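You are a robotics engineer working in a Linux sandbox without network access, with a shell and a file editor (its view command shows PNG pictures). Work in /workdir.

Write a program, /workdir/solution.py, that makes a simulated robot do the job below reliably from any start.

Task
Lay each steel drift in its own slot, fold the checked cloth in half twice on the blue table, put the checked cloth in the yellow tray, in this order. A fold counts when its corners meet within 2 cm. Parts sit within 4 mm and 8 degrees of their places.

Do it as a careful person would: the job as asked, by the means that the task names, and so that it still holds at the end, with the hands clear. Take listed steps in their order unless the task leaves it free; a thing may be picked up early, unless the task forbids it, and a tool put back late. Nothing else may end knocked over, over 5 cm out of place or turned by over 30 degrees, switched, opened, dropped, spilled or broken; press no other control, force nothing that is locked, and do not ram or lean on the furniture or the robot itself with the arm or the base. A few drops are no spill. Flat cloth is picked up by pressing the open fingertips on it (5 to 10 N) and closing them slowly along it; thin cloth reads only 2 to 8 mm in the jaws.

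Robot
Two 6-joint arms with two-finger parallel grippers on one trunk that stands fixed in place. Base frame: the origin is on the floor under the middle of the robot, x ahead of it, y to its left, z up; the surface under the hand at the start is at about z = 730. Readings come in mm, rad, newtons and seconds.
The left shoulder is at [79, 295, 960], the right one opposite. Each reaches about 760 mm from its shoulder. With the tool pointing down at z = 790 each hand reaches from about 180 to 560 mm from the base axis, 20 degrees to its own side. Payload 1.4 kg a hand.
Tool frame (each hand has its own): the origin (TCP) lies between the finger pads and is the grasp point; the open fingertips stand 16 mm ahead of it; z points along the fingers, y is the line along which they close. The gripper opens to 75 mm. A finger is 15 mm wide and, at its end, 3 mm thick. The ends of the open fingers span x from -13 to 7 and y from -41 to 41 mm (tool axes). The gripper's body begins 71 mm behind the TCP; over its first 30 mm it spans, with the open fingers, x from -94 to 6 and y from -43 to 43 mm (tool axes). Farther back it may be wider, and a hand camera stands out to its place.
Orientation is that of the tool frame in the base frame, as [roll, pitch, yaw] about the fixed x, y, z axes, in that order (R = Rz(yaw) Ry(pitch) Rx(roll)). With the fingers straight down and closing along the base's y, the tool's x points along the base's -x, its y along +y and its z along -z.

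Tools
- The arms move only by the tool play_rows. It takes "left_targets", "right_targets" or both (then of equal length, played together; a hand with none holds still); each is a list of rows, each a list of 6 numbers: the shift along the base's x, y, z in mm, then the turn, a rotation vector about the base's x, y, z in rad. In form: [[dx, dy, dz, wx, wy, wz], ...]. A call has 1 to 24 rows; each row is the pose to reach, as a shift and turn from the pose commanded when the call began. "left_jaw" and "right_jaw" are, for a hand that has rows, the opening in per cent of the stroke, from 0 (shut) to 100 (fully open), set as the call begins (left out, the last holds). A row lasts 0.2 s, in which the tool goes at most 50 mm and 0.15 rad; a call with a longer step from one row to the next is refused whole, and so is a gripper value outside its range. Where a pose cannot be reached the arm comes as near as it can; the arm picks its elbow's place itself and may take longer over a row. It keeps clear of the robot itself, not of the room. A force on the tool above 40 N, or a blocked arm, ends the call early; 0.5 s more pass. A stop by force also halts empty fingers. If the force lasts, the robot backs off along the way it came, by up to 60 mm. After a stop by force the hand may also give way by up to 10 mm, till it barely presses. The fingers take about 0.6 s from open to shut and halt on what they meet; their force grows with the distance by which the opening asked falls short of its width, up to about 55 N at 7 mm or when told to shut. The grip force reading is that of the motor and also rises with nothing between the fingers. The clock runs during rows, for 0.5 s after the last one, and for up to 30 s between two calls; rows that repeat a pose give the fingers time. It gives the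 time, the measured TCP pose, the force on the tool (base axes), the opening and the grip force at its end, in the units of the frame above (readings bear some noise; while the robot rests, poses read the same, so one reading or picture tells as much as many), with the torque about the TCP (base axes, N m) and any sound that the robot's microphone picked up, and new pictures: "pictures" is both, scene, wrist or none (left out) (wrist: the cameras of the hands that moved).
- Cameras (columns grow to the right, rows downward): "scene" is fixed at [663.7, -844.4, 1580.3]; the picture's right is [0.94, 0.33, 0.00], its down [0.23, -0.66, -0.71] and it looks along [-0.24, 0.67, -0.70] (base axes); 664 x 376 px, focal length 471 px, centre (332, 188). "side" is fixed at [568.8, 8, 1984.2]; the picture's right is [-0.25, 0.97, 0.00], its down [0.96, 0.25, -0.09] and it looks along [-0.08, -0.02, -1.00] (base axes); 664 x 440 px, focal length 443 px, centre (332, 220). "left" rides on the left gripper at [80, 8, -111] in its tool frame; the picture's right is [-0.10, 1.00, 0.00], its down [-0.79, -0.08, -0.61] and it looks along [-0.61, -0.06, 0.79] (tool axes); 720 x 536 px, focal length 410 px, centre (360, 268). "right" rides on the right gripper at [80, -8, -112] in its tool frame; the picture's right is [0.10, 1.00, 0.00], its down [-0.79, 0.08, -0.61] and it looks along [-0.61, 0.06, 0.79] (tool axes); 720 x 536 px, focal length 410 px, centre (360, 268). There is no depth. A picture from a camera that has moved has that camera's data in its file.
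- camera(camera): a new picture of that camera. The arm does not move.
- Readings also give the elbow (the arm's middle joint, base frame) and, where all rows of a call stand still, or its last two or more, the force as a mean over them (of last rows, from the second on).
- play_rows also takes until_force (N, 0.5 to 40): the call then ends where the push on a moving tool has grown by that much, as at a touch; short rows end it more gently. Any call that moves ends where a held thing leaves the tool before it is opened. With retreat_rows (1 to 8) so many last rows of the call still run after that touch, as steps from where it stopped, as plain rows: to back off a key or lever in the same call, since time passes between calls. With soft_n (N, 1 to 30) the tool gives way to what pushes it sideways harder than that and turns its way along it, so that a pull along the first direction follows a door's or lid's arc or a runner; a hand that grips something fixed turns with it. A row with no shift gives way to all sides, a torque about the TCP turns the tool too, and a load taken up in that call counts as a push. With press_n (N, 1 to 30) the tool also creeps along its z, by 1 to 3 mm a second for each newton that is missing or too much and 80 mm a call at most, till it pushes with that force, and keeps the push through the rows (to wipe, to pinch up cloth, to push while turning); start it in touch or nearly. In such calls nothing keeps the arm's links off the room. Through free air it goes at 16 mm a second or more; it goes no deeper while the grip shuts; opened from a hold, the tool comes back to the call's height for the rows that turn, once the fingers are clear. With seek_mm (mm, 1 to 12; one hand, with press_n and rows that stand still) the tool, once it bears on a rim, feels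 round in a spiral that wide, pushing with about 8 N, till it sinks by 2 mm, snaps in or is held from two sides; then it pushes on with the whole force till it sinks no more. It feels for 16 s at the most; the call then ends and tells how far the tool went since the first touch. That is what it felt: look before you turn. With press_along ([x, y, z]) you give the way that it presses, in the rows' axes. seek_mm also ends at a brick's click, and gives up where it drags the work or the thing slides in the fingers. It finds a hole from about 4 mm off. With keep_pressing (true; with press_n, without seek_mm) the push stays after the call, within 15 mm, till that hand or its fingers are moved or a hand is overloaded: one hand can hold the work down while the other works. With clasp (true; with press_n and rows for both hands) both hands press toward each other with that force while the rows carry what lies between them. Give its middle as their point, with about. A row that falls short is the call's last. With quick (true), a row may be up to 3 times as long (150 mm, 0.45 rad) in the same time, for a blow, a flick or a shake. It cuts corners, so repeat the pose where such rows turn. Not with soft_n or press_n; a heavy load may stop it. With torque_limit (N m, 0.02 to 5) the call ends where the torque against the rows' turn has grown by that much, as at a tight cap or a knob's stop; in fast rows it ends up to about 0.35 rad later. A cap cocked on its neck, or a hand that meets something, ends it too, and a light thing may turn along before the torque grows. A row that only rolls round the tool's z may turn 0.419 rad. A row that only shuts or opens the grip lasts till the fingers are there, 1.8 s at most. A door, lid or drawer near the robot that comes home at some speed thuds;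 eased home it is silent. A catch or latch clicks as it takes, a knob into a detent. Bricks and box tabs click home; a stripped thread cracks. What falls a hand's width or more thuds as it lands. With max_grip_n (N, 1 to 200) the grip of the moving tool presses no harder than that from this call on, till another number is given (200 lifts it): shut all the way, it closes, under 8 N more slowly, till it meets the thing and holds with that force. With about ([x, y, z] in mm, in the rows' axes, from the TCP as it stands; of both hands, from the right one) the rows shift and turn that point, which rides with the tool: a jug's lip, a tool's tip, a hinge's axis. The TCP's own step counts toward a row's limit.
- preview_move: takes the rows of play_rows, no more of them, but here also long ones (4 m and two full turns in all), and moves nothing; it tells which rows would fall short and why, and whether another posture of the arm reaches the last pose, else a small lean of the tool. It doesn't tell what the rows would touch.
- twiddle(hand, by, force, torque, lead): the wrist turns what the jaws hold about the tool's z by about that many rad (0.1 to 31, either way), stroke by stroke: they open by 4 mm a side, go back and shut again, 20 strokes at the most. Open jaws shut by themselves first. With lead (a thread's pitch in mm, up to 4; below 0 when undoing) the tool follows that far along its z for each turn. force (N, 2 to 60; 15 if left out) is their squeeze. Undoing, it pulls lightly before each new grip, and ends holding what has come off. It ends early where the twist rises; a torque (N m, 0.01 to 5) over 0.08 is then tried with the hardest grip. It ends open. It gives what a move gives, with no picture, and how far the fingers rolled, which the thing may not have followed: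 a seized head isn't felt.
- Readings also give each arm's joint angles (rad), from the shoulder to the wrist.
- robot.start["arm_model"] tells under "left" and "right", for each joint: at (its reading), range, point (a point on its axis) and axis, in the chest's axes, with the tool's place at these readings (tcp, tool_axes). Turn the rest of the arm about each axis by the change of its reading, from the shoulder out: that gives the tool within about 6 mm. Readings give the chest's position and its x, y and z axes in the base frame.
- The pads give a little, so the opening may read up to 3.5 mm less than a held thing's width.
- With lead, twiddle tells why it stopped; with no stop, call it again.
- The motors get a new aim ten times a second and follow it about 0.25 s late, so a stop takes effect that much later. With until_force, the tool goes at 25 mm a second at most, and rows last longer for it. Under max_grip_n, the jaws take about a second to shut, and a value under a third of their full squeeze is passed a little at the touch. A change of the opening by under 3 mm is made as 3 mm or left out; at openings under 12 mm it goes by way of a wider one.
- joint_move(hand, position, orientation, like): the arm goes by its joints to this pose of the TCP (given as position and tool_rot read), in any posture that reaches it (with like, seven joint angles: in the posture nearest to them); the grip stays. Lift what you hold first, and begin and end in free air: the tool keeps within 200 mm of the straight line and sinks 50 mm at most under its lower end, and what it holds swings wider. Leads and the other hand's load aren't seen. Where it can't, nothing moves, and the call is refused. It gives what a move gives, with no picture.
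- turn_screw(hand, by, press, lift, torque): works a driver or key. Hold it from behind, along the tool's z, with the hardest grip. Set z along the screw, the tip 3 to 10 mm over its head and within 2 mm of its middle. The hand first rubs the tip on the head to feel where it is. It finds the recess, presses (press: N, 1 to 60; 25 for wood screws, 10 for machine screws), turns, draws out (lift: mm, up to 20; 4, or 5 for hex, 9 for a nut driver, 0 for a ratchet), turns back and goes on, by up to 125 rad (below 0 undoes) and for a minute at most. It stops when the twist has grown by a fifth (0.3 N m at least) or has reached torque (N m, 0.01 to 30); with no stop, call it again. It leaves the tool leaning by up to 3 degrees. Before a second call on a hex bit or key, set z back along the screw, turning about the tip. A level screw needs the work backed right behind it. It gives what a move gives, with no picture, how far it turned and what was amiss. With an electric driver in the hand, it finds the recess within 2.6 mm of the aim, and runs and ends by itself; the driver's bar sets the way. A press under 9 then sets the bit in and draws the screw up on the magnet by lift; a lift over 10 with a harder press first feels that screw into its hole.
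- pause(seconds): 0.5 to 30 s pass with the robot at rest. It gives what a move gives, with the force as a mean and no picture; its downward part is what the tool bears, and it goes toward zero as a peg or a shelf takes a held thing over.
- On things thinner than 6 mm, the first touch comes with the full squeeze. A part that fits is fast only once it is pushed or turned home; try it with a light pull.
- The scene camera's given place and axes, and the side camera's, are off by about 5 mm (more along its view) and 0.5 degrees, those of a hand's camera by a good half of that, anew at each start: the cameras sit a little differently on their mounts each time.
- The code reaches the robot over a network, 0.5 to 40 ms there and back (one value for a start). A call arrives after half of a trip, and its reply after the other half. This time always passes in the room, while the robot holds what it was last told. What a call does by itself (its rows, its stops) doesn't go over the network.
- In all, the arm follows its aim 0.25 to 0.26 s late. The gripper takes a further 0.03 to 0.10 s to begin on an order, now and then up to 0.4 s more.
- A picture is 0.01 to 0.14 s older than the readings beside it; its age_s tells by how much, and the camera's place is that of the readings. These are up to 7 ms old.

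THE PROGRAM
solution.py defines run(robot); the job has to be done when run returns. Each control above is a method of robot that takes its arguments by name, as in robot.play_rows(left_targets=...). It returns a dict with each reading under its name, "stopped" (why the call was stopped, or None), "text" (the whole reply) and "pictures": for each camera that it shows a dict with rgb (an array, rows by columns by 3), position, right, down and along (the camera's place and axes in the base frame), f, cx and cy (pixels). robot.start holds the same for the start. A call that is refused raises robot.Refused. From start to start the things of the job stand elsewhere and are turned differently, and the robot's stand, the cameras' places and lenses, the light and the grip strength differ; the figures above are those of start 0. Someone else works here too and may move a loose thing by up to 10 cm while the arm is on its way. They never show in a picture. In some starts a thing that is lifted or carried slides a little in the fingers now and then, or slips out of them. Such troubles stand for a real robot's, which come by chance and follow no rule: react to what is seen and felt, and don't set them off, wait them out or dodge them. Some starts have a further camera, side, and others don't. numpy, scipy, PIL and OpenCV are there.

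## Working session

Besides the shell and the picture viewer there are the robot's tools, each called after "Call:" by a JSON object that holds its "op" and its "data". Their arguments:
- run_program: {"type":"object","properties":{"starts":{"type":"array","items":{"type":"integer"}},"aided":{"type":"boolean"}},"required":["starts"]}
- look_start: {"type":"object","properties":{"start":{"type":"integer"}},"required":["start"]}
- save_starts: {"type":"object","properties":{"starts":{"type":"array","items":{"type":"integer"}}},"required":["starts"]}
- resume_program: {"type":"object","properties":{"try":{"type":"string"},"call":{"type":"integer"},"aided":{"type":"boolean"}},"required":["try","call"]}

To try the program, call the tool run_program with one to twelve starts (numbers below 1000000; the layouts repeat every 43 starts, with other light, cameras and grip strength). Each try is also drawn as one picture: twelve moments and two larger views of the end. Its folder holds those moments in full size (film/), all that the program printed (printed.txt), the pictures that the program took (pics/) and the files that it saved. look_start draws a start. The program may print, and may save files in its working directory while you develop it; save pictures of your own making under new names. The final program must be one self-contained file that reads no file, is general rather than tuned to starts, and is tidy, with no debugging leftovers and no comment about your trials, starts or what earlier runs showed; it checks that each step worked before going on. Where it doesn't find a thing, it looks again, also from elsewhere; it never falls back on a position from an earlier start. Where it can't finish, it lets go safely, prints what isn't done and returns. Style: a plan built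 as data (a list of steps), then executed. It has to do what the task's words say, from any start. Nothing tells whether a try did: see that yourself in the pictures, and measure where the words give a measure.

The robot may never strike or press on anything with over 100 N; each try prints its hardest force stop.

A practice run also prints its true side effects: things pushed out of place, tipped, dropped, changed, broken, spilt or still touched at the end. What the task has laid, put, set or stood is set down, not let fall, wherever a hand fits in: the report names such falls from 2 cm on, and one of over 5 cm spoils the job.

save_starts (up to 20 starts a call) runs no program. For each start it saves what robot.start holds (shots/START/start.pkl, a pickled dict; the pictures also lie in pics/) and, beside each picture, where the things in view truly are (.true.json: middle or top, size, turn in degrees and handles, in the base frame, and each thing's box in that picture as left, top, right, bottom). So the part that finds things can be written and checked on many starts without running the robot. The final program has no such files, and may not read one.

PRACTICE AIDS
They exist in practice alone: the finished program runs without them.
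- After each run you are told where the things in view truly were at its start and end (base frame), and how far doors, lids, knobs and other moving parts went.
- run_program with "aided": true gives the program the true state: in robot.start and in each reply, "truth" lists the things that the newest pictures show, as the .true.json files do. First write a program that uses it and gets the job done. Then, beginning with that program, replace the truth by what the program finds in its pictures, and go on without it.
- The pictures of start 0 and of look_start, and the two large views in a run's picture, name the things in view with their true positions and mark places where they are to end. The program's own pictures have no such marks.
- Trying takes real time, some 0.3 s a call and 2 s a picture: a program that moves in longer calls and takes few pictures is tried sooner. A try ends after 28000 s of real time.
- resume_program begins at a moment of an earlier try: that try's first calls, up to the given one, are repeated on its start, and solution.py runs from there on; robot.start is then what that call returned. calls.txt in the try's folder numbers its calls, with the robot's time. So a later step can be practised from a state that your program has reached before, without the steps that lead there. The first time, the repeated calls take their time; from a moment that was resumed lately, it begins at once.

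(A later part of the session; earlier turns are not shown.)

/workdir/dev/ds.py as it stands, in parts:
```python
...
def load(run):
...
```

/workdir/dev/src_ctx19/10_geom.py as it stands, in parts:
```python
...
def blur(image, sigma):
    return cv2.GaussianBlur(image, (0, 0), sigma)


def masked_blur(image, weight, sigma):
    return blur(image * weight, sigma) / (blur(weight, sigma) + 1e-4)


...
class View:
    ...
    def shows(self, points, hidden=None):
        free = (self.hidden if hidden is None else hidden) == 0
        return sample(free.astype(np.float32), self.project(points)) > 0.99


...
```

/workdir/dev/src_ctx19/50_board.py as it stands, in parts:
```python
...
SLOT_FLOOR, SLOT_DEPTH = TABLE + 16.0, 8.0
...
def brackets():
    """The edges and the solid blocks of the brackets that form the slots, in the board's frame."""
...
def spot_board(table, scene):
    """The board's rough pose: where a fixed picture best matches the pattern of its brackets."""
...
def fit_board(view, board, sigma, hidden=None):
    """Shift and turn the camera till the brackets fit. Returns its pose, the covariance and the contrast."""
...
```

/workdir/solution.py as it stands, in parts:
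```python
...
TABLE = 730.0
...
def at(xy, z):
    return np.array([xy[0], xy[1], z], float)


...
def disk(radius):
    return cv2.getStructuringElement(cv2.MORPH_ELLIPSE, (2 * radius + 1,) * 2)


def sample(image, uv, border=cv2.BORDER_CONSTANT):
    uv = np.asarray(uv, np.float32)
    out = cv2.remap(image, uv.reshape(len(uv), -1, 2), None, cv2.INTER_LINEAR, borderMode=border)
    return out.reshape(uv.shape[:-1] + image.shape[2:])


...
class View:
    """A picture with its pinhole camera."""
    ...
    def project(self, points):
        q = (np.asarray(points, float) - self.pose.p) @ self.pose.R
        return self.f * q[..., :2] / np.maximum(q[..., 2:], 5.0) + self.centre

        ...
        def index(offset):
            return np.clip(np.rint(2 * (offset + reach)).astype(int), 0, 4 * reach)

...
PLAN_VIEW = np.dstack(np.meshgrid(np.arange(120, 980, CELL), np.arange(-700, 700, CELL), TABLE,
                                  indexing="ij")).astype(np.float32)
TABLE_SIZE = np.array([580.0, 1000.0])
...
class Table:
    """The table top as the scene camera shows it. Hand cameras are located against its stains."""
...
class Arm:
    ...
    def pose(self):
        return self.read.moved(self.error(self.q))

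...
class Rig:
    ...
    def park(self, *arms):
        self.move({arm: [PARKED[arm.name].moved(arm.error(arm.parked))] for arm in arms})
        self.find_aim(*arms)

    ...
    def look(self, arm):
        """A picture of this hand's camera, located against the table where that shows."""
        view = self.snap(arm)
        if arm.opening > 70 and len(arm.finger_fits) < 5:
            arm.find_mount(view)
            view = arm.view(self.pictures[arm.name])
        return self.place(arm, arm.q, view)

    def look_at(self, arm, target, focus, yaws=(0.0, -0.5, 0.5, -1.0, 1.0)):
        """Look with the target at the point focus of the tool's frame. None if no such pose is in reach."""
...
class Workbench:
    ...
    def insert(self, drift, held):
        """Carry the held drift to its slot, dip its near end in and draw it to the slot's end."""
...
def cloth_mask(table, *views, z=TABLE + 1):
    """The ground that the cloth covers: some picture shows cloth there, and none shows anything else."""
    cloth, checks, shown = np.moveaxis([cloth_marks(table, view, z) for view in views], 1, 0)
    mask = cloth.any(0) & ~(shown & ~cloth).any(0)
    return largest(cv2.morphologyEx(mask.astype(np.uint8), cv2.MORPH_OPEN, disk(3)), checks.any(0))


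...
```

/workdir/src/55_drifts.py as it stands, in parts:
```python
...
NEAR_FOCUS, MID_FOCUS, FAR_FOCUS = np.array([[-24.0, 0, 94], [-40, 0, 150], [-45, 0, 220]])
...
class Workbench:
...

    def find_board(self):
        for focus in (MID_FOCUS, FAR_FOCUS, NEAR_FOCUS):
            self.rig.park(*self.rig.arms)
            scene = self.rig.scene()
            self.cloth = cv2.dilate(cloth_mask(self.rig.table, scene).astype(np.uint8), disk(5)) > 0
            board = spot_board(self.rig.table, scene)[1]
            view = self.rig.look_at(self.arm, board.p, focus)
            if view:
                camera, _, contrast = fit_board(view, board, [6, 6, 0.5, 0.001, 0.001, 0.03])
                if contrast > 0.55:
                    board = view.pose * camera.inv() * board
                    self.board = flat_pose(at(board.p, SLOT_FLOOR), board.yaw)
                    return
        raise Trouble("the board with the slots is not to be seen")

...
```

Call:
{"op": "run_program", "data": {"starts": [1161,1165,1168,1171,1175,1179,1182,1186,1190,1193,1197,1201]}}

```text
start 1161: the program ran to its end; ended at 459 s after 257 calls; force stops 0; side effects: none; picture: runs/143_start1161/film.png
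truly, at the start (base frame, mm): long drift middle [384.0, 187.0, 738.0], turned 103.0 degrees; medium drift middle [362.0, 377.0, 738.0], turned -97.0 degrees; short drift middle [303.0, 168.0, 738.0], turned 123.0 degrees; stubby drift middle [432.0, 330.0, 738.0], turned -136.0 degrees; tiny drift middle [458.0, 145.0, 738.0], turned -45.0 degrees; checked cloth middle [493.0, -95.0, 731.0], its own corners [[316.0, 39.0, 731.0], [361.0, -270.0, 731.0], [673.0, -228.0, 731.0], [628.0, 84.0, 731.0]], 100% lying open; blue table top [545.0, -15.0, 730.0], turned -90.0 degrees; yellow tray top [422.0, -390.0, 734.0], turned -96.0 degrees; yellow tray middle [422.0, -390.0, 745.0], turned -96.0 degrees
truly, at the end (base frame, mm): long drift middle [579.0, 335.0, 754.0], turned 180.0 degrees; medium drift middle [579.0, 288.0, 754.0], turned 180.0 degrees; short drift middle [579.0, 240.0, 754.0], turned 179.0 degrees; stubby drift middle [579.0, 193.0, 754.0], turned 179.0 degrees; tiny drift middle [579.0, 145.0, 754.0], turned 0.0 degrees; checked cloth middle [422.0, -395.0, 738.0], its own corners [[498.0, -329.0, 736.0], [508.0, -328.0, 739.0], [509.0, -331.0, 740.0], [502.0, -332.0, 735.0]], 27% lying open; blue table top [545.0, -15.0, 730.0], turned -90.0 degrees; yellow tray top [422.0, -390.0, 734.0], turned -96.0 degrees; yellow tray middle [422.0, -390.0, 745.0], turned -96.0 degrees
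The drifts lie in their slots, and the folded cloth lies in the tray.

start 1165: the program ran to its end; ended at 576 s after 302 calls; force stops 0; side effects: none; picture: runs/143_start1165/film.png
truly, at the start (base frame, mm): long drift middle [403.0, 308.0, 738.0], turned -96.0 degrees; medium drift middle [344.0, 189.0, 738.0], turned 101.0 degrees; short drift middle [450.0, 251.0, 738.0], turned -94.0 degrees; stubby drift middle [485.0, 403.0, 738.0], turned 163.0 degrees; tiny drift middle [427.0, 147.0, 738.0], turned -100.0 degrees; checked cloth middle [515.0, -30.0, 731.0], its own corners [[333.0, 96.0, 731.0], [392.0, -214.0, 731.0], [700.0, -156.0, 731.0], [642.0, 154.0, 731.0]], 100% lying open; blue table top [595.0, 35.0, 730.0], turned -90.0 degrees; yellow tray top [560.0, -338.0, 734.0], turned -94.0 degrees
truly, at the end (base frame, mm): long drift middle [629.0, 386.0, 754.0], turned 0.0 degrees; medium drift middle [629.0, 338.0, 754.0], turned -180.0 degrees; short drift middle [629.0, 291.0, 754.0], turned 0.0 degrees; stubby drift middle [629.0, 242.0, 754.0], turned -180.0 degrees; tiny drift middle [629.0, 194.0, 754.0], turned 0.0 degrees; checked cloth middle [559.0, -341.0, 738.0], its own corners [[641.0, -280.0, 736.0], [646.0, -276.0, 739.0], [646.0, -279.0, 740.0], [643.0, -283.0, 735.0]], 27% lying open; blue table top [595.0, 35.0, 730.0], turned -90.0 degrees; yellow tray top [560.0, -338.0, 734.0], turned -94.0 degrees; yellow tray middle [560.0, -338.0, 745.0], turned -94.0 degrees
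The drifts lie in their slots, and the folded cloth lies in the tray.

start 1168: the program ran to its end; ended at 563 s after 312 calls; force stops 1, the hardest at 40 N; side effects: none; picture: runs/143_start1168/film.png
truly, at the start (base frame, mm): long drift middle [369.0, 307.0, 738.0], turned -93.0 degrees; medium drift middle [327.0, 388.0, 738.0], turned 93.0 degrees; short drift middle [294.0, 167.0, 738.0], turned -71.0 degrees; stubby drift middle [411.0, 354.0, 738.0], turned 89.0 degrees; tiny drift middle [372.0, 166.0, 738.0], turned 68.0 degrees; checked cloth middle [448.0, -38.0, 731.0], its own corners [[283.0, 110.0, 731.0], [303.0, -205.0, 731.0], [616.0, -186.0, 731.0], [598.0, 129.0, 731.0]], 100% lying open; blue table top [545.0, 35.0, 730.0], turned -90.0 degrees; yellow tray top [461.0, -355.0, 734.0], turned -92.0 degrees; yellow tray middle [461.0, -355.0, 745.0], turned -92.0 degrees
truly, at the end (base frame, mm): long drift middle [579.0, 386.0, 754.0], turned 0.0 degrees; medium drift middle [579.0, 337.0, 754.0], turned 0.0 degrees; short drift middle [579.0, 290.0, 754.0], turned 0.0 degrees; stubby drift middle [579.0, 242.0, 754.0], turned 0.0 degrees; tiny drift middle [579.0, 195.0, 754.0], turned 0.0 degrees; checked cloth middle [465.0, -323.0, 740.0], its own corners [[538.0, -248.0, 737.0], [535.0, -248.0, 743.0], [547.0, -269.0, 740.0], [540.0, -248.0, 735.0]], 26% lying open; blue table top [545.0, 35.0, 730.0], turned -90.0 degrees; yellow tray top [461.0, -355.0, 734.0], turned -92.0 degrees; yellow tray middle [461.0, -355.0, 745.0], turned -92.0 degrees
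The drifts lie in their slots, and the folded cloth lies in the tray.

start 1171: the program ran to its end; ended at 697 s after 372 calls; force stops 1, the hardest at 40 N; side effects: none; picture: runs/143_start1171/film.png
truly, at the start (base frame, mm): long drift middle [498.0, 107.0, 738.0], turned -176.0 degrees; medium drift middle [366.0, 319.0, 738.0], turned 79.0 degrees; short drift middle [448.0, 193.0, 738.0], turned -102.0 degrees; stubby drift middle [514.0, 249.0, 738.0], turned 118.0 degrees; tiny drift middle [356.0, 188.0, 738.0], turned -115.0 degrees; checked cloth middle [535.0, -85.0, 731.0], its own corners [[362.0, 53.0, 731.0], [400.0, -260.0, 731.0], [712.0, -223.0, 731.0], [674.0, 91.0, 731.0]], 100% lying open; blue table top [595.0, -15.0, 730.0], turned -90.0 degrees; yellow tray top [522.0, -403.0, 734.0], turned -93.0 degrees
truly, at the end (base frame, mm): long drift middle [632.0, 335.0, 754.0], turned 180.0 degrees; medium drift middle [629.0, 288.0, 754.0], turned 1.0 degrees; short drift middle [640.0, 192.0, 757.0], turned 0.0 degrees; stubby drift middle [618.0, 239.0, 754.0], turned 180.0 degrees; tiny drift middle [630.0, 142.0, 754.0], turned -3.0 degrees; checked cloth middle [533.0, -413.0, 738.0], its own corners [[613.0, -351.0, 736.0], [620.0, -349.0, 738.0], [620.0, -353.0, 739.0], [617.0, -354.0, 735.0]], 27% lying open; blue table top [595.0, -15.0, 730.0], turned -90.0 degrees; yellow tray top [522.0, -403.0, 734.0], turned -93.0 degrees; yellow tray middle [522.0, -403.0, 745.0], turned -93.0 degrees; door middle [-149.0, 522.0, 999.0], turned to 0.0 degrees (shut 0.0, open 100.0)
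truly, parts that move: door turns from 0 (shut) to 100 (open) degrees: 0 at the start, 0 to 0 on the way, 0 at the end; second tool chest drawer slides from 0 (shut) to 375 (open) mm: 0 at the start, 0 to 0 on the way, 0 at the end; top tool chest drawer slides from 0 (shut) to 375 (open) mm: 0 at the start, 0 to 0 on the way, 0 at the end
The drifts lie in their slots, and the folded cloth lies in the tray.

start 1175: the program ran to its end; ended at 475 s after 265 calls; force stops 0; side effects: none; picture: runs/143_start1175/film.png
truly, at the start (base frame, mm): long drift middle [291.0, 326.0, 738.0], turned -84.0 degrees; medium drift middle [240.0, 157.0, 738.0], turned -91.0 degrees; short drift middle [402.0, 254.0, 738.0], turned -83.0 degrees; stubby drift middle [400.0, 408.0, 738.0], turned 25.0 degrees; tiny drift middle [241.0, 299.0, 738.0], turned 101.0 degrees; checked cloth middle [441.0, -49.0, 731.0], its own corners [[266.0, 87.0, 731.0], [308.0, -225.0, 731.0], [619.0, -184.0, 731.0], [578.0, 128.0, 731.0]], 100% lying open; blue table top [495.0, 35.0, 730.0], turned -90.0 degrees; yellow tray top [374.0, -344.0, 734.0], turned -95.0 degrees; yellow tray middle [374.0, -344.0, 745.0], turned -95.0 degrees
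truly, at the end (base frame, mm): long drift middle [529.0, 385.0, 754.0], turned 0.0 degrees; medium drift middle [529.0, 338.0, 754.0], turned 0.0 degrees; short drift middle [529.0, 291.0, 754.0], turned 0.0 degrees; stubby drift middle [529.0, 242.0, 754.0], turned 0.0 degrees; tiny drift middle [529.0, 193.0, 754.0], turned 0.0 degrees; checked cloth middle [376.0, -348.0, 738.0], its own corners [[454.0, -282.0, 736.0], [463.0, -282.0, 735.0], [464.0, -288.0, 741.0], [458.0, -285.0, 735.0]], 27% lying open; blue table top [495.0, 35.0, 730.0], turned -90.0 degrees; yellow tray top [374.0, -344.0, 734.0], turned -95.0 degrees; yellow tray middle [374.0, -344.0, 745.0], turned -95.0 degrees
The drifts lie in their slots, and the folded cloth lies in the tray.

start 1179: the program ran to its end; ended at 469 s after 263 calls; force stops 0; side effects: none; picture: runs/143_start1179/film.png
truly, at the start (base frame, mm): long drift middle [311.0, 294.0, 738.0], turned -90.0 degrees; medium drift middle [255.0, 202.0, 738.0], turned -70.0 degrees; short drift middle [381.0, 116.0, 738.0], turned -168.0 degrees; stubby drift middle [380.0, 366.0, 738.0], turned -115.0 degrees; tiny drift middle [371.0, 185.0, 738.0], turned -135.0 degrees; checked cloth middle [435.0, -85.0, 731.0], its own corners [[262.0, 53.0, 731.0], [300.0, -260.0, 731.0], [612.0, -223.0, 731.0], [574.0, 91.0, 731.0]], 100% lying open; blue table top [495.0, -15.0, 730.0], turned -90.0 degrees; yellow tray top [510.0, -387.0, 734.0], turned -85.0 degrees
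truly, at the end (base frame, mm): long drift middle [529.0, 335.0, 754.0], turned 0.0 degrees; medium drift middle [529.0, 288.0, 754.0], turned -1.0 degrees; short drift middle [529.0, 241.0, 754.0], turned 179.0 degrees; stubby drift middle [529.0, 192.0, 754.0], turned 180.0 degrees; tiny drift middle [529.0, 145.0, 754.0], turned 0.0 degrees; checked cloth middle [519.0, -390.0, 738.0], its own corners [[593.0, -317.0, 736.0], [593.0, -313.0, 739.0], [594.0, -317.0, 740.0], [595.0, -319.0, 735.0]], 26% lying open; blue table top [495.0, -15.0, 730.0], turned -90.0 degrees; yellow tray top [510.0, -387.0, 734.0], turned -85.0 degrees; yellow tray middle [510.0, -387.0, 745.0], turned -85.0 degrees
The drifts lie in their slots, and the folded cloth lies in the tray.

start 1182: the program ran to its end; ended at 59 s after 30 calls; force stops 0; side effects: none; picture: runs/143_start1182/film.png
truly, at the start (base frame, mm): long drift middle [411.0, 333.0, 738.0], turned -94.0 degrees; medium drift middle [276.0, 190.0, 738.0], turned 83.0 degrees; short drift middle [334.0, 220.0, 738.0], turned -89.0 degrees; stubby drift middle [289.0, 422.0, 738.0], turned -81.0 degrees; tiny drift middle [336.0, 382.0, 738.0], turned 85.0 degrees; checked cloth middle [435.0, -35.0, 731.0], its own corners [[262.0, 103.0, 731.0], [300.0, -210.0, 731.0], [612.0, -173.0, 731.0], [575.0, 141.0, 731.0]], 100% lying open; blue table top [495.0, 35.0, 730.0], turned -90.0 degrees; yellow tray top [471.0, -320.0, 734.0], turned -88.0 degrees; yellow tray middle [471.0, -320.0, 745.0], turned -88.0 degrees
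truly, at the end (base frame, mm): long drift middle [411.0, 333.0, 738.0], turned -94.0 degrees; medium drift middle [276.0, 190.0, 738.0], turned 83.0 degrees; short drift middle [334.0, 220.0, 738.0], turned -89.0 degrees; stubby drift middle [289.0, 422.0, 738.0], turned -81.0 degrees; tiny drift middle [336.0, 382.0, 738.0], turned 85.0 degrees; checked cloth middle [435.0, -35.0, 731.0], its own corners [[262.0, 103.0, 731.0], [300.0, -210.0, 731.0], [612.0, -173.0, 731.0], [575.0, 141.0, 731.0]], 100% lying open; blue table top [495.0, 35.0, 730.0], turned -90.0 degrees; yellow tray top [471.0, -320.0, 734.0], turned -88.0 degrees; yellow tray middle [471.0, -320.0, 745.0], turned -88.0 degrees
Could not find the board with the slots: the board with the slots is not to be seen.
Not done: find the board with the slots; lay the long drift if it lies handy; lay the medium drift if it lies handy; lay the short drift if it lies handy; lay the stubby drift if it lies handy; lay the tiny drift if it lies handy; see the long drift into its slot; see the medium drift into its slot; see the short drift into its slot; see the stubby drift into its slot; see the tiny drift into its slot; find the tray; fold the cloth once; fold the cloth again; turn the folded cloth to the tray; put the cloth in the tray; take the hands clear

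start 1186: the program ran to its end; ended at 567 s after 302 calls; force stops 0; side effects: none; picture: runs/143_start1186/film.png
truly, at the start (base frame, mm): long drift middle [372.0, 219.0, 738.0], turned -74.0 degrees; medium drift middle [286.0, 237.0, 738.0], turned 93.0 degrees; short drift middle [346.0, 391.0, 738.0], turned -161.0 degrees; stubby drift middle [435.0, 285.0, 738.0], turned 94.0 degrees; tiny drift middle [446.0, 115.0, 738.0], turned -99.0 degrees; checked cloth middle [492.0, -93.0, 731.0], its own corners [[316.0, 42.0, 731.0], [361.0, -271.0, 731.0], [671.0, -227.0, 731.0], [628.0, 85.0, 731.0]], 100% lying open; blue table top [545.0, -15.0, 730.0], turned -90.0 degrees; yellow tray top [483.0, -386.0, 734.0], turned -84.0 degrees; yellow tray middle [483.0, -386.0, 745.0], turned -84.0 degrees
truly, at the end (base frame, mm): long drift middle [579.0, 336.0, 754.0], turned 0.0 degrees; medium drift middle [579.0, 288.0, 754.0], turned 0.0 degrees; short drift middle [579.0, 241.0, 754.0], turned 180.0 degrees; stubby drift middle [579.0, 193.0, 754.0], turned 0.0 degrees; tiny drift middle [579.0, 145.0, 754.0], turned 0.0 degrees; checked cloth middle [485.0, -394.0, 738.0], its own corners [[552.0, -316.0, 736.0], [553.0, -311.0, 742.0], [554.0, -317.0, 748.0], [555.0, -316.0, 735.0]], 27% lying open; blue table top [545.0, -15.0, 730.0], turned -90.0 degrees; yellow tray top [483.0, -386.0, 734.0], turned -84.0 degrees; yellow tray middle [483.0, -386.0, 745.0], turned -84.0 degrees
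The drifts lie in their slots, and the folded cloth lies in the tray.

start 1190: the program ran to its end; ended at 660 s after 365 calls; force stops 0; side effects: none; picture: runs/143_start1190/film.png
truly, at the start (base frame, mm): long drift middle [373.0, 221.0, 738.0], turned -86.0 degrees; medium drift middle [317.0, 189.0, 738.0], turned -100.0 degrees; short drift middle [421.0, 258.0, 738.0], turned -89.0 degrees; stubby drift middle [464.0, 195.0, 738.0], turned 89.0 degrees; tiny drift middle [407.0, 390.0, 738.0], turned 13.0 degrees; checked cloth middle [468.0, -67.0, 731.0], its own corners [[297.0, 75.0, 731.0], [330.0, -240.0, 731.0], [642.0, -208.0, 731.0], [611.0, 106.0, 731.0]], 100% lying open; blue table top [545.0, -15.0, 730.0], turned -90.0 degrees; yellow tray top [483.0, -405.0, 734.0], turned -93.0 degrees; yellow tray middle [483.0, -405.0, 745.0], turned -93.0 degrees
truly, at the end (base frame, mm): long drift middle [579.0, 337.0, 754.0], turned 0.0 degrees; medium drift middle [579.0, 289.0, 754.0], turned 0.0 degrees; short drift middle [579.0, 241.0, 754.0], turned 0.0 degrees; stubby drift middle [579.0, 191.0, 754.0], turned 0.0 degrees; tiny drift middle [579.0, 144.0, 754.0], turned 0.0 degrees; checked cloth middle [486.0, -414.0, 738.0], its own corners [[565.0, -347.0, 736.0], [563.0, -343.0, 741.0], [565.0, -347.0, 741.0], [568.0, -349.0, 735.0]], 27% lying open; blue table top [545.0, -15.0, 730.0], turned -90.0 degrees; yellow tray top [483.0, -405.0, 734.0], turned -93.0 degrees; yellow tray middle [483.0, -405.0, 745.0], turned -93.0 degrees
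truly, parts that move: second tool chest drawer slides from 0 (shut) to 375 (open) mm: 0 at the start, 0 to 0 on the way, 0 at the end; third tool chest drawer slides from 0 (shut) to 375 (open) mm: 0 at the start, 0 to 0 on the way, 0 at the end; top tool chest drawer slides from 0 (shut) to 375 (open) mm: 0 at the start, 0 to 0 on the way, 0 at the end
The drifts lie in their slots, and the folded cloth lies in the tray.

start 1193: the program ran to its end; ended at 522 s after 278 calls; force stops 0; side effects: none; picture: runs/143_start1193/film.png
truly, at the start (base frame, mm): long drift middle [406.0, 164.0, 738.0], turned -97.0 degrees; medium drift middle [332.0, 238.0, 738.0], turned 65.0 degrees; short drift middle [466.0, 117.0, 738.0], turned 96.0 degrees; stubby drift middle [489.0, 288.0, 738.0], turned -65.0 degrees; tiny drift middle [514.0, 145.0, 738.0], turned -92.0 degrees; checked cloth middle [485.0, -137.0, 731.0], its own corners [[312.0, 2.0, 731.0], [349.0, -312.0, 731.0], [661.0, -276.0, 731.0], [626.0, 38.0, 731.0]], 100% lying open; blue table top [595.0, -65.0, 730.0], turned -90.0 degrees; yellow tray top [566.0, -421.0, 734.0], turned -89.0 degrees
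truly, at the end (base frame, mm): long drift middle [629.0, 286.0, 754.0], turned -1.0 degrees; medium drift middle [629.0, 239.0, 754.0], turned 0.0 degrees; short drift middle [629.0, 191.0, 754.0], turned -180.0 degrees; stubby drift middle [629.0, 142.0, 754.0], turned 0.0 degrees; tiny drift middle [629.0, 93.0, 754.0], turned 0.0 degrees; checked cloth middle [567.0, -426.0, 738.0], its own corners [[650.0, -364.0, 736.0], [648.0, -358.0, 741.0], [650.0, -362.0, 741.0], [653.0, -369.0, 735.0]], 26% lying open; blue table top [595.0, -65.0, 730.0], turned -90.0 degrees; yellow tray top [566.0, -421.0, 734.0], turned -89.0 degrees; door middle [-149.0, 472.0, 999.0], turned to 0.0 degrees (shut 0.0, open 100.0); yellow tray middle [566.0, -421.0, 745.0], turned -89.0 degrees
truly, parts that move: door turns from 0 (shut) to 100 (open) degrees: 0 at the start, 0 to 0 on the way, 0 at the end
The drifts lie in their slots, and the folded cloth lies in the tray.

start 1197: the program ran to its end; ended at 866 s after 437 calls; force stops 0; side effects: none; picture: runs/143_start1197/film.png
truly, at the start (base frame, mm): long drift middle [339.0, 366.0, 738.0], turned 113.0 degrees; medium drift middle [412.0, 246.0, 738.0], turned 91.0 degrees; short drift middle [460.0, 277.0, 738.0], turned -95.0 degrees; stubby drift middle [474.0, 406.0, 738.0], turned 9.0 degrees; tiny drift middle [483.0, 153.0, 738.0], turned -107.0 degrees; checked cloth middle [517.0, -25.0, 731.0], its own corners [[348.0, 118.0, 731.0], [377.0, -197.0, 731.0], [690.0, -168.0, 731.0], [662.0, 146.0, 731.0]], 100% lying open; blue table top [595.0, 35.0, 730.0], turned -90.0 degrees; yellow tray top [511.0, -344.0, 734.0], turned -85.0 degrees; yellow tray middle [511.0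, -344.0, 745.0], turned -85.0 degrees
truly, at the end (base frame, mm): long drift middle [629.0, 386.0, 754.0], turned -180.0 degrees; medium drift middle [629.0, 338.0, 754.0], turned 0.0 degrees; short drift middle [629.0, 291.0, 754.0], turned 0.0 degrees; stubby drift middle [629.0, 242.0, 754.0], turned 0.0 degrees; tiny drift middle [629.0, 194.0, 754.0], turned 0.0 degrees; checked cloth middle [522.0, -349.0, 739.0], its own corners [[591.0, -274.0, 737.0], [592.0, -269.0, 749.0], [599.0, -283.0, 745.0], [591.0, -275.0, 735.0]], 28% lying open; blue table top [595.0, 35.0, 730.0], turned -90.0 degrees; yellow tray top [511.0, -344.0, 734.0], turned -85.0 degrees; yellow tray middle [511.0, -344.0, 745.0], turned -85.0 degrees
The drifts lie in their slots, and the folded cloth lies in the tray.

start 1201: the program ran to its end; ended at 505 s after 264 calls; force stops 0; side effects: none; picture: runs/143_start1201/film.png
truly, at the start (base frame, mm): long drift middle [410.0, 230.0, 738.0], turned -90.0 degrees; medium drift middle [349.0, 301.0, 738.0], turned -66.0 degrees; short drift middle [458.0, 150.0, 738.0], turned 99.0 degrees; stubby drift middle [451.0, 303.0, 738.0], turned 85.0 degrees; tiny drift middle [503.0, 117.0, 738.0], turned -85.0 degrees; checked cloth middle [535.0, -85.0, 731.0], its own corners [[362.0, 53.0, 731.0], [400.0, -260.0, 731.0], [712.0, -223.0, 731.0], [674.0, 91.0, 731.0]], 100% lying open; blue table top [595.0, -15.0, 730.0], turned -90.0 degrees; yellow tray top [541.0, -387.0, 734.0], turned -88.0 degrees
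truly, at the end (base frame, mm): long drift middle [629.0, 336.0, 754.0], turned 0.0 degrees; medium drift middle [629.0, 288.0, 754.0], turned 0.0 degrees; short drift middle [629.0, 240.0, 754.0], turned -180.0 degrees; stubby drift middle [629.0, 191.0, 754.0], turned 0.0 degrees; tiny drift middle [629.0, 143.0, 754.0], turned 0.0 degrees; checked cloth middle [546.0, -396.0, 738.0], its own corners [[624.0, -328.0, 736.0], [626.0, -324.0, 739.0], [626.0, -328.0, 740.0], [626.0, -331.0, 735.0]], 27% lying open; blue table top [595.0, -15.0, 730.0], turned -90.0 degrees; yellow tray top [541.0, -387.0, 734.0], turned -88.0 degrees; yellow tray middle [541.0, -387.0, 745.0], turned -88.0 degrees; door middle [-149.0, 522.0, 999.0], turned to 0.0 degrees (shut 0.0, open 100.0)
truly, parts that move: door turns from 0 (shut) to 100 (open) degrees: 0 at the start, 0 to 0 on the way, 0 at the end
The drifts lie in their slots, and the folded cloth lies in the tray.
```

```bash
cd /workdir; ls runs/143_start1182/pics | grep png | tr '\n' ' '; python3 - <<'E'
import glob,cv2,numpy as np
d='runs/143_start1182/pics/'
fs=sorted(glob.glob(d+'*_scene.png'))[-1:]+sorted(glob.glob(d+'*_left.png'))[-3:]
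ims=[cv2.resize(cv2.imread(f),(500,372)) for f in fs]
cv2.imwrite('dev/m1.png',np.hstack(ims))
E
grep -n "def spot_board" -A32 src/50_board.py; cat dev/t110.py | head -30
```

```text
000_left.png 000_right.png 000_scene.png 000_side.png 002_scene.png 004_left.png 007_left.png 009_left.png 012_left.png 014_left.png 018_right.png 021_right.png 023_right.png 026_right.png 030_scene.png 032_scene.png 034_scene.png 31:def spot_board(table, scene):
32-    """The board's rough pose: where a fixed picture best matches the pattern of its brackets."""
33-    light = sample(scene.log.mean(2), scene.project(PLAN_VIEW + np.float32([0, 0, SLOT_FLOOR + 6 - TABLE])))
34-    light = light - blur(light, 4)
35-    best = (0.0, None)
36-    for yaw in np.radians(np.arange(-180, 180, 3)):
37-        pattern = np.zeros((141, 141), np.float32)
38-        for block in flat_pose([0, 0, 0], yaw)(BRACKET_BLOCKS):
39-            fill(pattern, block[:, 1::-1] / CELL + 70)
40-        match = cv2.matchTemplate(light, blur(pattern, 1) - blur(pattern, 4), cv2.TM_CCOEFF_NORMED)
41-        _, score, _, cell = cv2.minMaxLoc(match * table.top[70:-70, 70:-70])
42-        if score > best[0]:
43-            best = (score, flat_pose(at(point_of(np.add(cell, 70)), SLOT_FLOOR), yaw))
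44-    return best
45-
46-
47-def fit_board(view, board, sigma, hidden=None):
48-    """Shift and turn the camera till the brackets fit. Returns its pose, the covariance and the contrast."""
49-    edges, blocks = board(BRACKET_EDGES), board(BRACKET_BLOCKS)
50-
51-    def outline(x):
52-        seen = view.seen_from(view.pose.moved(x))
53-        solid = view.blank()
54-        for block in seen.project(blocks):
55-            fill(solid, block)
56-        segments = seen.project(edges)
57-        inner, outer = (sample(solid.astype(np.float32), segments.mean(1) + side * normals(segments))
58-                        for side in (1.8, -1.8))
59-        use = (abs(inner - outer) > 0.95) & seen.shows(edges, hidden).all(1)
60-        use &= norm(segments[:, 1] - segments[:, 0]) > 4
61-        return edges[use], (inner - outer)[use]
62-
63-    step, covariance, _, found = fit_edges(view, outline, lambda x, e: view.seen_from(view.pose.moved(x)).project(e),
import pickle,glob,sys,time
exec(open('dev/ld.py').read()); exec(open('dev/replay.py').read())
def dbg(*a): pass
np.set_printoptions(suppress=True,precision=2)
def setup(run):
    R=Replay(run); rig=Rig(R); calibrate(rig); log=R.log
    L=[l.replace('[',' ').replace(']',' ').split() for l in open(run+'/dbg.txt')]
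    b=[l for l in L if len(l)>1 and l[1]=='board'][0]; board=flat_pose([float(b[2]),float(b[3]),SLOT_FLOOR],float(b[5]))
    tab=[t for t in log[0][2]['truth'] if t['name']=='blue table'][0]; off=at(board.p[:2]-tab['top'][:2]-[35,255],0)
    def view(i):
        a=rig.left; a.take(log[i][2]); return rig.place(a,a.q,a.view(log[i][2]['pictures']['left']))
    def truth(i):
        T={}
        for n,k,o in log[:i+1]:
            for t in o.get('truth') or []:
                if 'drift' in t['name']: T[t['name'].split()[0]]=flat_pose(np.array(t['centre'])+off,np.radians(t['yaw']))
        return T
    return rig,log,L,board,view,truth
D={d.name:d for d in DRIFTS}
if __name__=='__main__':
  rig,log,L,board,view,truth=setup('runs/137_start471'); ims=[]
  for i,n in [(100,'short'),(120,'short'),(134,'short'),(168,'short'),(262,'short'),(272,'short'),(286,'short'),(317,'short'),(212,'tiny')]:
    v=view(i); T=truth(i)[n]; d=D[n]
    s=fit_drift(v,d,T,[7,3.5,0.3,0.01,0.003,0.04])
    o=[fit_drift(v,e,T*flat_pose([0,0,0],t),[7+abs(e.length-d.length)/4,3.5,0.3,0.01,0.003,0.04]) for e in DRIFTS for t in (0,np.pi) if abs(e.length-d.length)<50]
    print(i,bool(v.fix),round(s.contrast,2),round(s.evidence/d.length,2),T.inv()(s.pose.p),[(x.drift.name,round(float(x.contrast),2),round(x.evidence)) for x in sorted(o,key=lambda x:-x.evidence)[:3]])
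    im=v.rgb[:,:,::-1].copy(); im=np.clip(im*1.6,0,255).astype(np.uint8); raw=im.copy(); draw(v,s.pose(drift_edges(d,s.pose.inv()(v.pose.p))),im)
    c=np.clip(v.project(T.p).astype(int),[100,130],[620,406]); cut=lambda a:a[c[1]-130:c[1]+130,c[0]-85:c[0]+85]; ims.append(np.vstack([cut(raw),cut(im)]))
  cv2.imwrite('dev/m1.png',np.hstack(ims))
```

View /workdir/dev/m1.png

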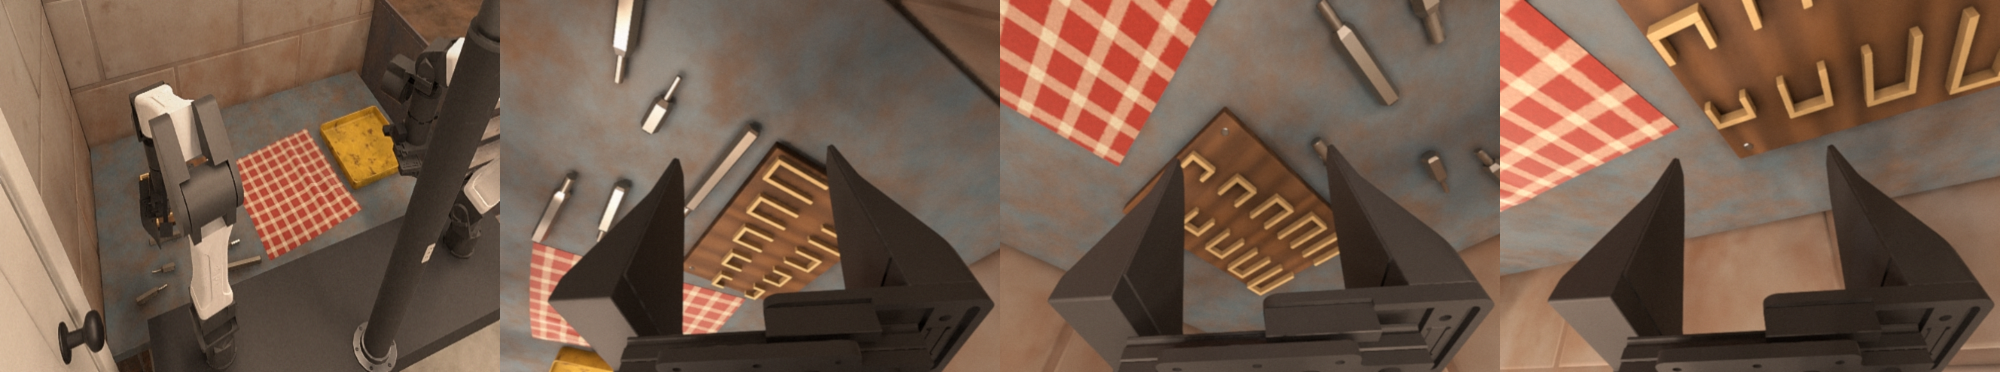

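```bash
cd /workdir && python3 - <<'E'
p='src/55_drifts.py'; s=open(p).read()
old=s[s.index("    def find_board(self):"):s.index("            if view:\n                camera, _, contrast = fit_board(view, board, [6")]
new='''    def find_board(self):
        """Spot the board in the scene, or else from above with the hand, and measure it in a closer look."""
        rig, table = self.rig, self.rig.table
        left_half = at(table.near_corner + TABLE_SIZE * [0.55, 0.75], TABLE)
        for focus, by_hand in itertools.product((MID_FOCUS, FAR_FOCUS, NEAR_FOCUS), (False, True)):
            rig.park(*rig.arms)
            scene = rig.scene()
            self.cloth = cv2.dilate(cloth_mask(table, scene).astype(np.uint8), disk(5)) > 0
            overview = by_hand and rig.look_at(self.arm, left_half, FAR_FOCUS)
            board = spot_board(table, overview or scene)[1]
            view = rig.look_at(self.arm, board.p, focus)
'''
open(p,'w').write(s.replace(old,new))
p='src/50_board.py'; s=open(p).read()
s=s.replace('''def spot_board(table, scene):
    """The board's rough pose: where a fixed picture best matches the pattern of its brackets."""
    light = sample(scene.log.mean(2), scene.project(''','''def spot_board(table, view):
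    """The board's rough pose: where a picture best matches the pattern of its brackets."""
    light = sample(view.log.mean(2), view.project(''')
open(p,'w').write(s)
E
./mkfinal.sh; awk 'length>120' solution.py; cp solution.py dev/final_v7.py; python3 - <<'E'
import json,glob,numpy as np,cv2,solution as S
def V(f):
    j=json.load(open(f[:-4]+'.json')); j['rgb']=cv2.imread(f)[:,:,::-1].copy(); return S.View(j)
for r in ('143_start1182','143_start1197'):
    d='runs/'+r+'/pics/'; T=S.Table(V(d+'002_scene.png')); print(r,T.far_corner)
    for f in sorted(glob.glob(d+'0[0-4]*_left.png'))[1:12]:
        v=V(f); s,b=S.spot_board(T,v); print(f[-12:],v.pose.p.round(),round(s,2),b.p.round(),round(b.yaw,2))
E
```

```text
143_start1182 [818. 534.]
004_left.png [401. 258. 994.] 1.0 [292. 354. 746.] -3.14
007_left.png [226. 266. 982.] 1.0 [ 374. -244.  746.] -3.14
009_left.png [337. 509. 987.] 1.0 [ 558. -424.  746.] -3.14
012_left.png [360. 108. 983.] 1.0 [ 332. -142.  746.] -3.14
014_left.png [428. 242. 886.] 1.0 [310. -70. 746.] -3.14
143_start1197 [886. 538.]
004_left.png [400. 258. 992.] 1.0 [ 420. -208.  746.] -3.14
006_left.png [325. 270. 993.] 1.0 [ 320. -166.  746.] -3.14
009_left.png [440. 500. 997.] 1.0 [ 590. -426.  746.] -2.98
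012_left.png [448. 103. 988.] 1.0 [ 362. -112.  746.] -3.14
014_left.png [456. 236. 890.] 1.0 [330. 342. 746.] -3.14
030_left.png [462. 290. 975.] 1.0 [ 496. -156.  746.] -3.14
033_left.png [ 360.  374. 1047.] 1.0 [ 444. -156.  746.] -3.14
035_left.png [ 220.  385. 1049.] 1.0 [ 356. -180.  746.] -3.14
038_left.png [ 221.  226. 1044.] 1.0 [ 352. -336.  746.] -3.14
040_left.png [ 358.  214. 1044.] 1.0 [ 438. -306.  746.] -3.14
043_left.png [300. 479. 936.] 1.0 [ 360. -400.  746.] -3.14
```

```bash
cd /workdir && grep -n "def shows" -A8 src/10_geom.py; grep -n "def masked_blur" -A3 src/10_geom.py; python3 - <<'E'
p='src/50_board.py'; s=open(p).read()
s=s.replace('''    light = sample(view.log.mean(2), view.project(PLAN_VIEW + np.float32([0, 0, SLOT_FLOOR + 6 - TABLE])))
    light = light - blur(light, 4)
''','''    level = PLAN_VIEW + np.float32([0, 0, SLOT_FLOOR + 6 - TABLE])
    light, shown = sample(view.log.mean(2), view.project(level)), view.shows(level)
    light = (light - masked_blur(light, np.float32(shown), 4)) * shown
''')
s=s.replace("match * table.top[70:-70, 70:-70]","match * (table.top & shown)[70:-70, 70:-70]")
open(p,'w').write(s)
E
./mkfinal.sh; awk 'length>120' solution.py; cp solution.py dev/final_v7.py; python3 - <<'E'
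import json,glob,numpy as np,cv2,solution as S,sys
sys.path.insert(0,'dev'); import final_v6 as O
def V(f,S=S):
    j=json.load(open(f[:-4]+'.json')); j['rgb']=cv2.imread(f)[:,:,::-1].copy(); return S.View(j)
for r in ('143_start1182','143_start1197'):
    d='runs/'+r+'/pics/'; T=S.Table(V(d+'002_scene.png')); print(r,T.far_corner)
    for f in sorted(glob.glob(d+'0[0-3]*_left.png'))[1:8]:
        v=V(f); s,b=S.spot_board(T,v); print(f[-12:],v.pose.p.round(),round(s,2),b.p.round(),round(b.yaw,2))
for d in sorted(glob.glob('runs/143_*/pics/')):
    T=S.Table(V(d+'002_scene.png')); s,b=S.spot_board(T,V(d+'002_scene.png')); t,c=O.spot_board(T,V(d+'002_scene.png',O)); print(round(s,2),round(t,2),(b.p-c.p)[:2],round(b.yaw-c.yaw,2),end=' | ')
E
```

```text
143:    def shows(self, points, hidden=None):
144-        free = (self.hidden if hidden is None else hidden) == 0
145-        return sample(free.astype(np.float32), self.project(points)) > 0.99
146-
147-
148-# ---------------------------------------------------------------- fitting models to edges
149-
150-def pieces(a, b, length):
151-    """The line from a to b, cut into pieces of about this length."""
98:def masked_blur(image, weight, sigma):
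99-    return blur(image * weight, sigma) / (blur(weight, sigma) + 1e-4)
100-
101-
143_start1182 [818. 534.]
004_left.png [401. 258. 994.] 0.51 [538. 292. 746.] 0.1
007_left.png [226. 266. 982.] 0.31 [554. 410. 746.] -3.04
009_left.png [337. 509. 987.] 0.52 [546. 308. 746.] 0.05
012_left.png [360. 108. 983.] 0.4 [532. 306. 746.] 0.1
014_left.png [428. 242. 886.] 0.26 [532. 286. 746.] 0.1
143_start1197 [886. 538.]
004_left.png [400. 258. 992.] 0.58 [628. 296. 746.] 0.0
006_left.png [325. 270. 993.] 0.35 [622. 300. 746.] 0.0
009_left.png [440. 500. 997.] 0.23 [812. 114. 746.] 0.68
012_left.png [448. 103. 988.] 0.47 [628. 298. 746.] 0.0
014_left.png [456. 236. 890.] 0.45 [630. 292. 746.] 0.0
030_left.png [462. 290. 975.] 0.57 [628. 294. 746.] 0.0
033_left.png [ 360.  374. 1047.] 0.45 [622. 300. 746.] 0.0
0.66 0.66 [0. 0.] 0.0 | 0.71 0.71 [0. 0.] 0.0 | 0.75 0.75 [0. 0.] 0.0 | 0.77 0.77 [0. 0.] 0.0 | 0.62 0.62 [0. 0.] 0.0 | 0.74 0.74 [0. 0.] 0.0 | 0.18 0.18 [ 306. -100.] -4.35 | 0.72 0.72 [0. 0.] 0.0 | 0.62 0.62 [0. 0.] 0.0 | 0.49 0.49 [0. 0.] 0.0 | 0.74 0.74 [0. 0.] 0.0 | 0.69 0.69 [0. 0.] 0.0 | 
```

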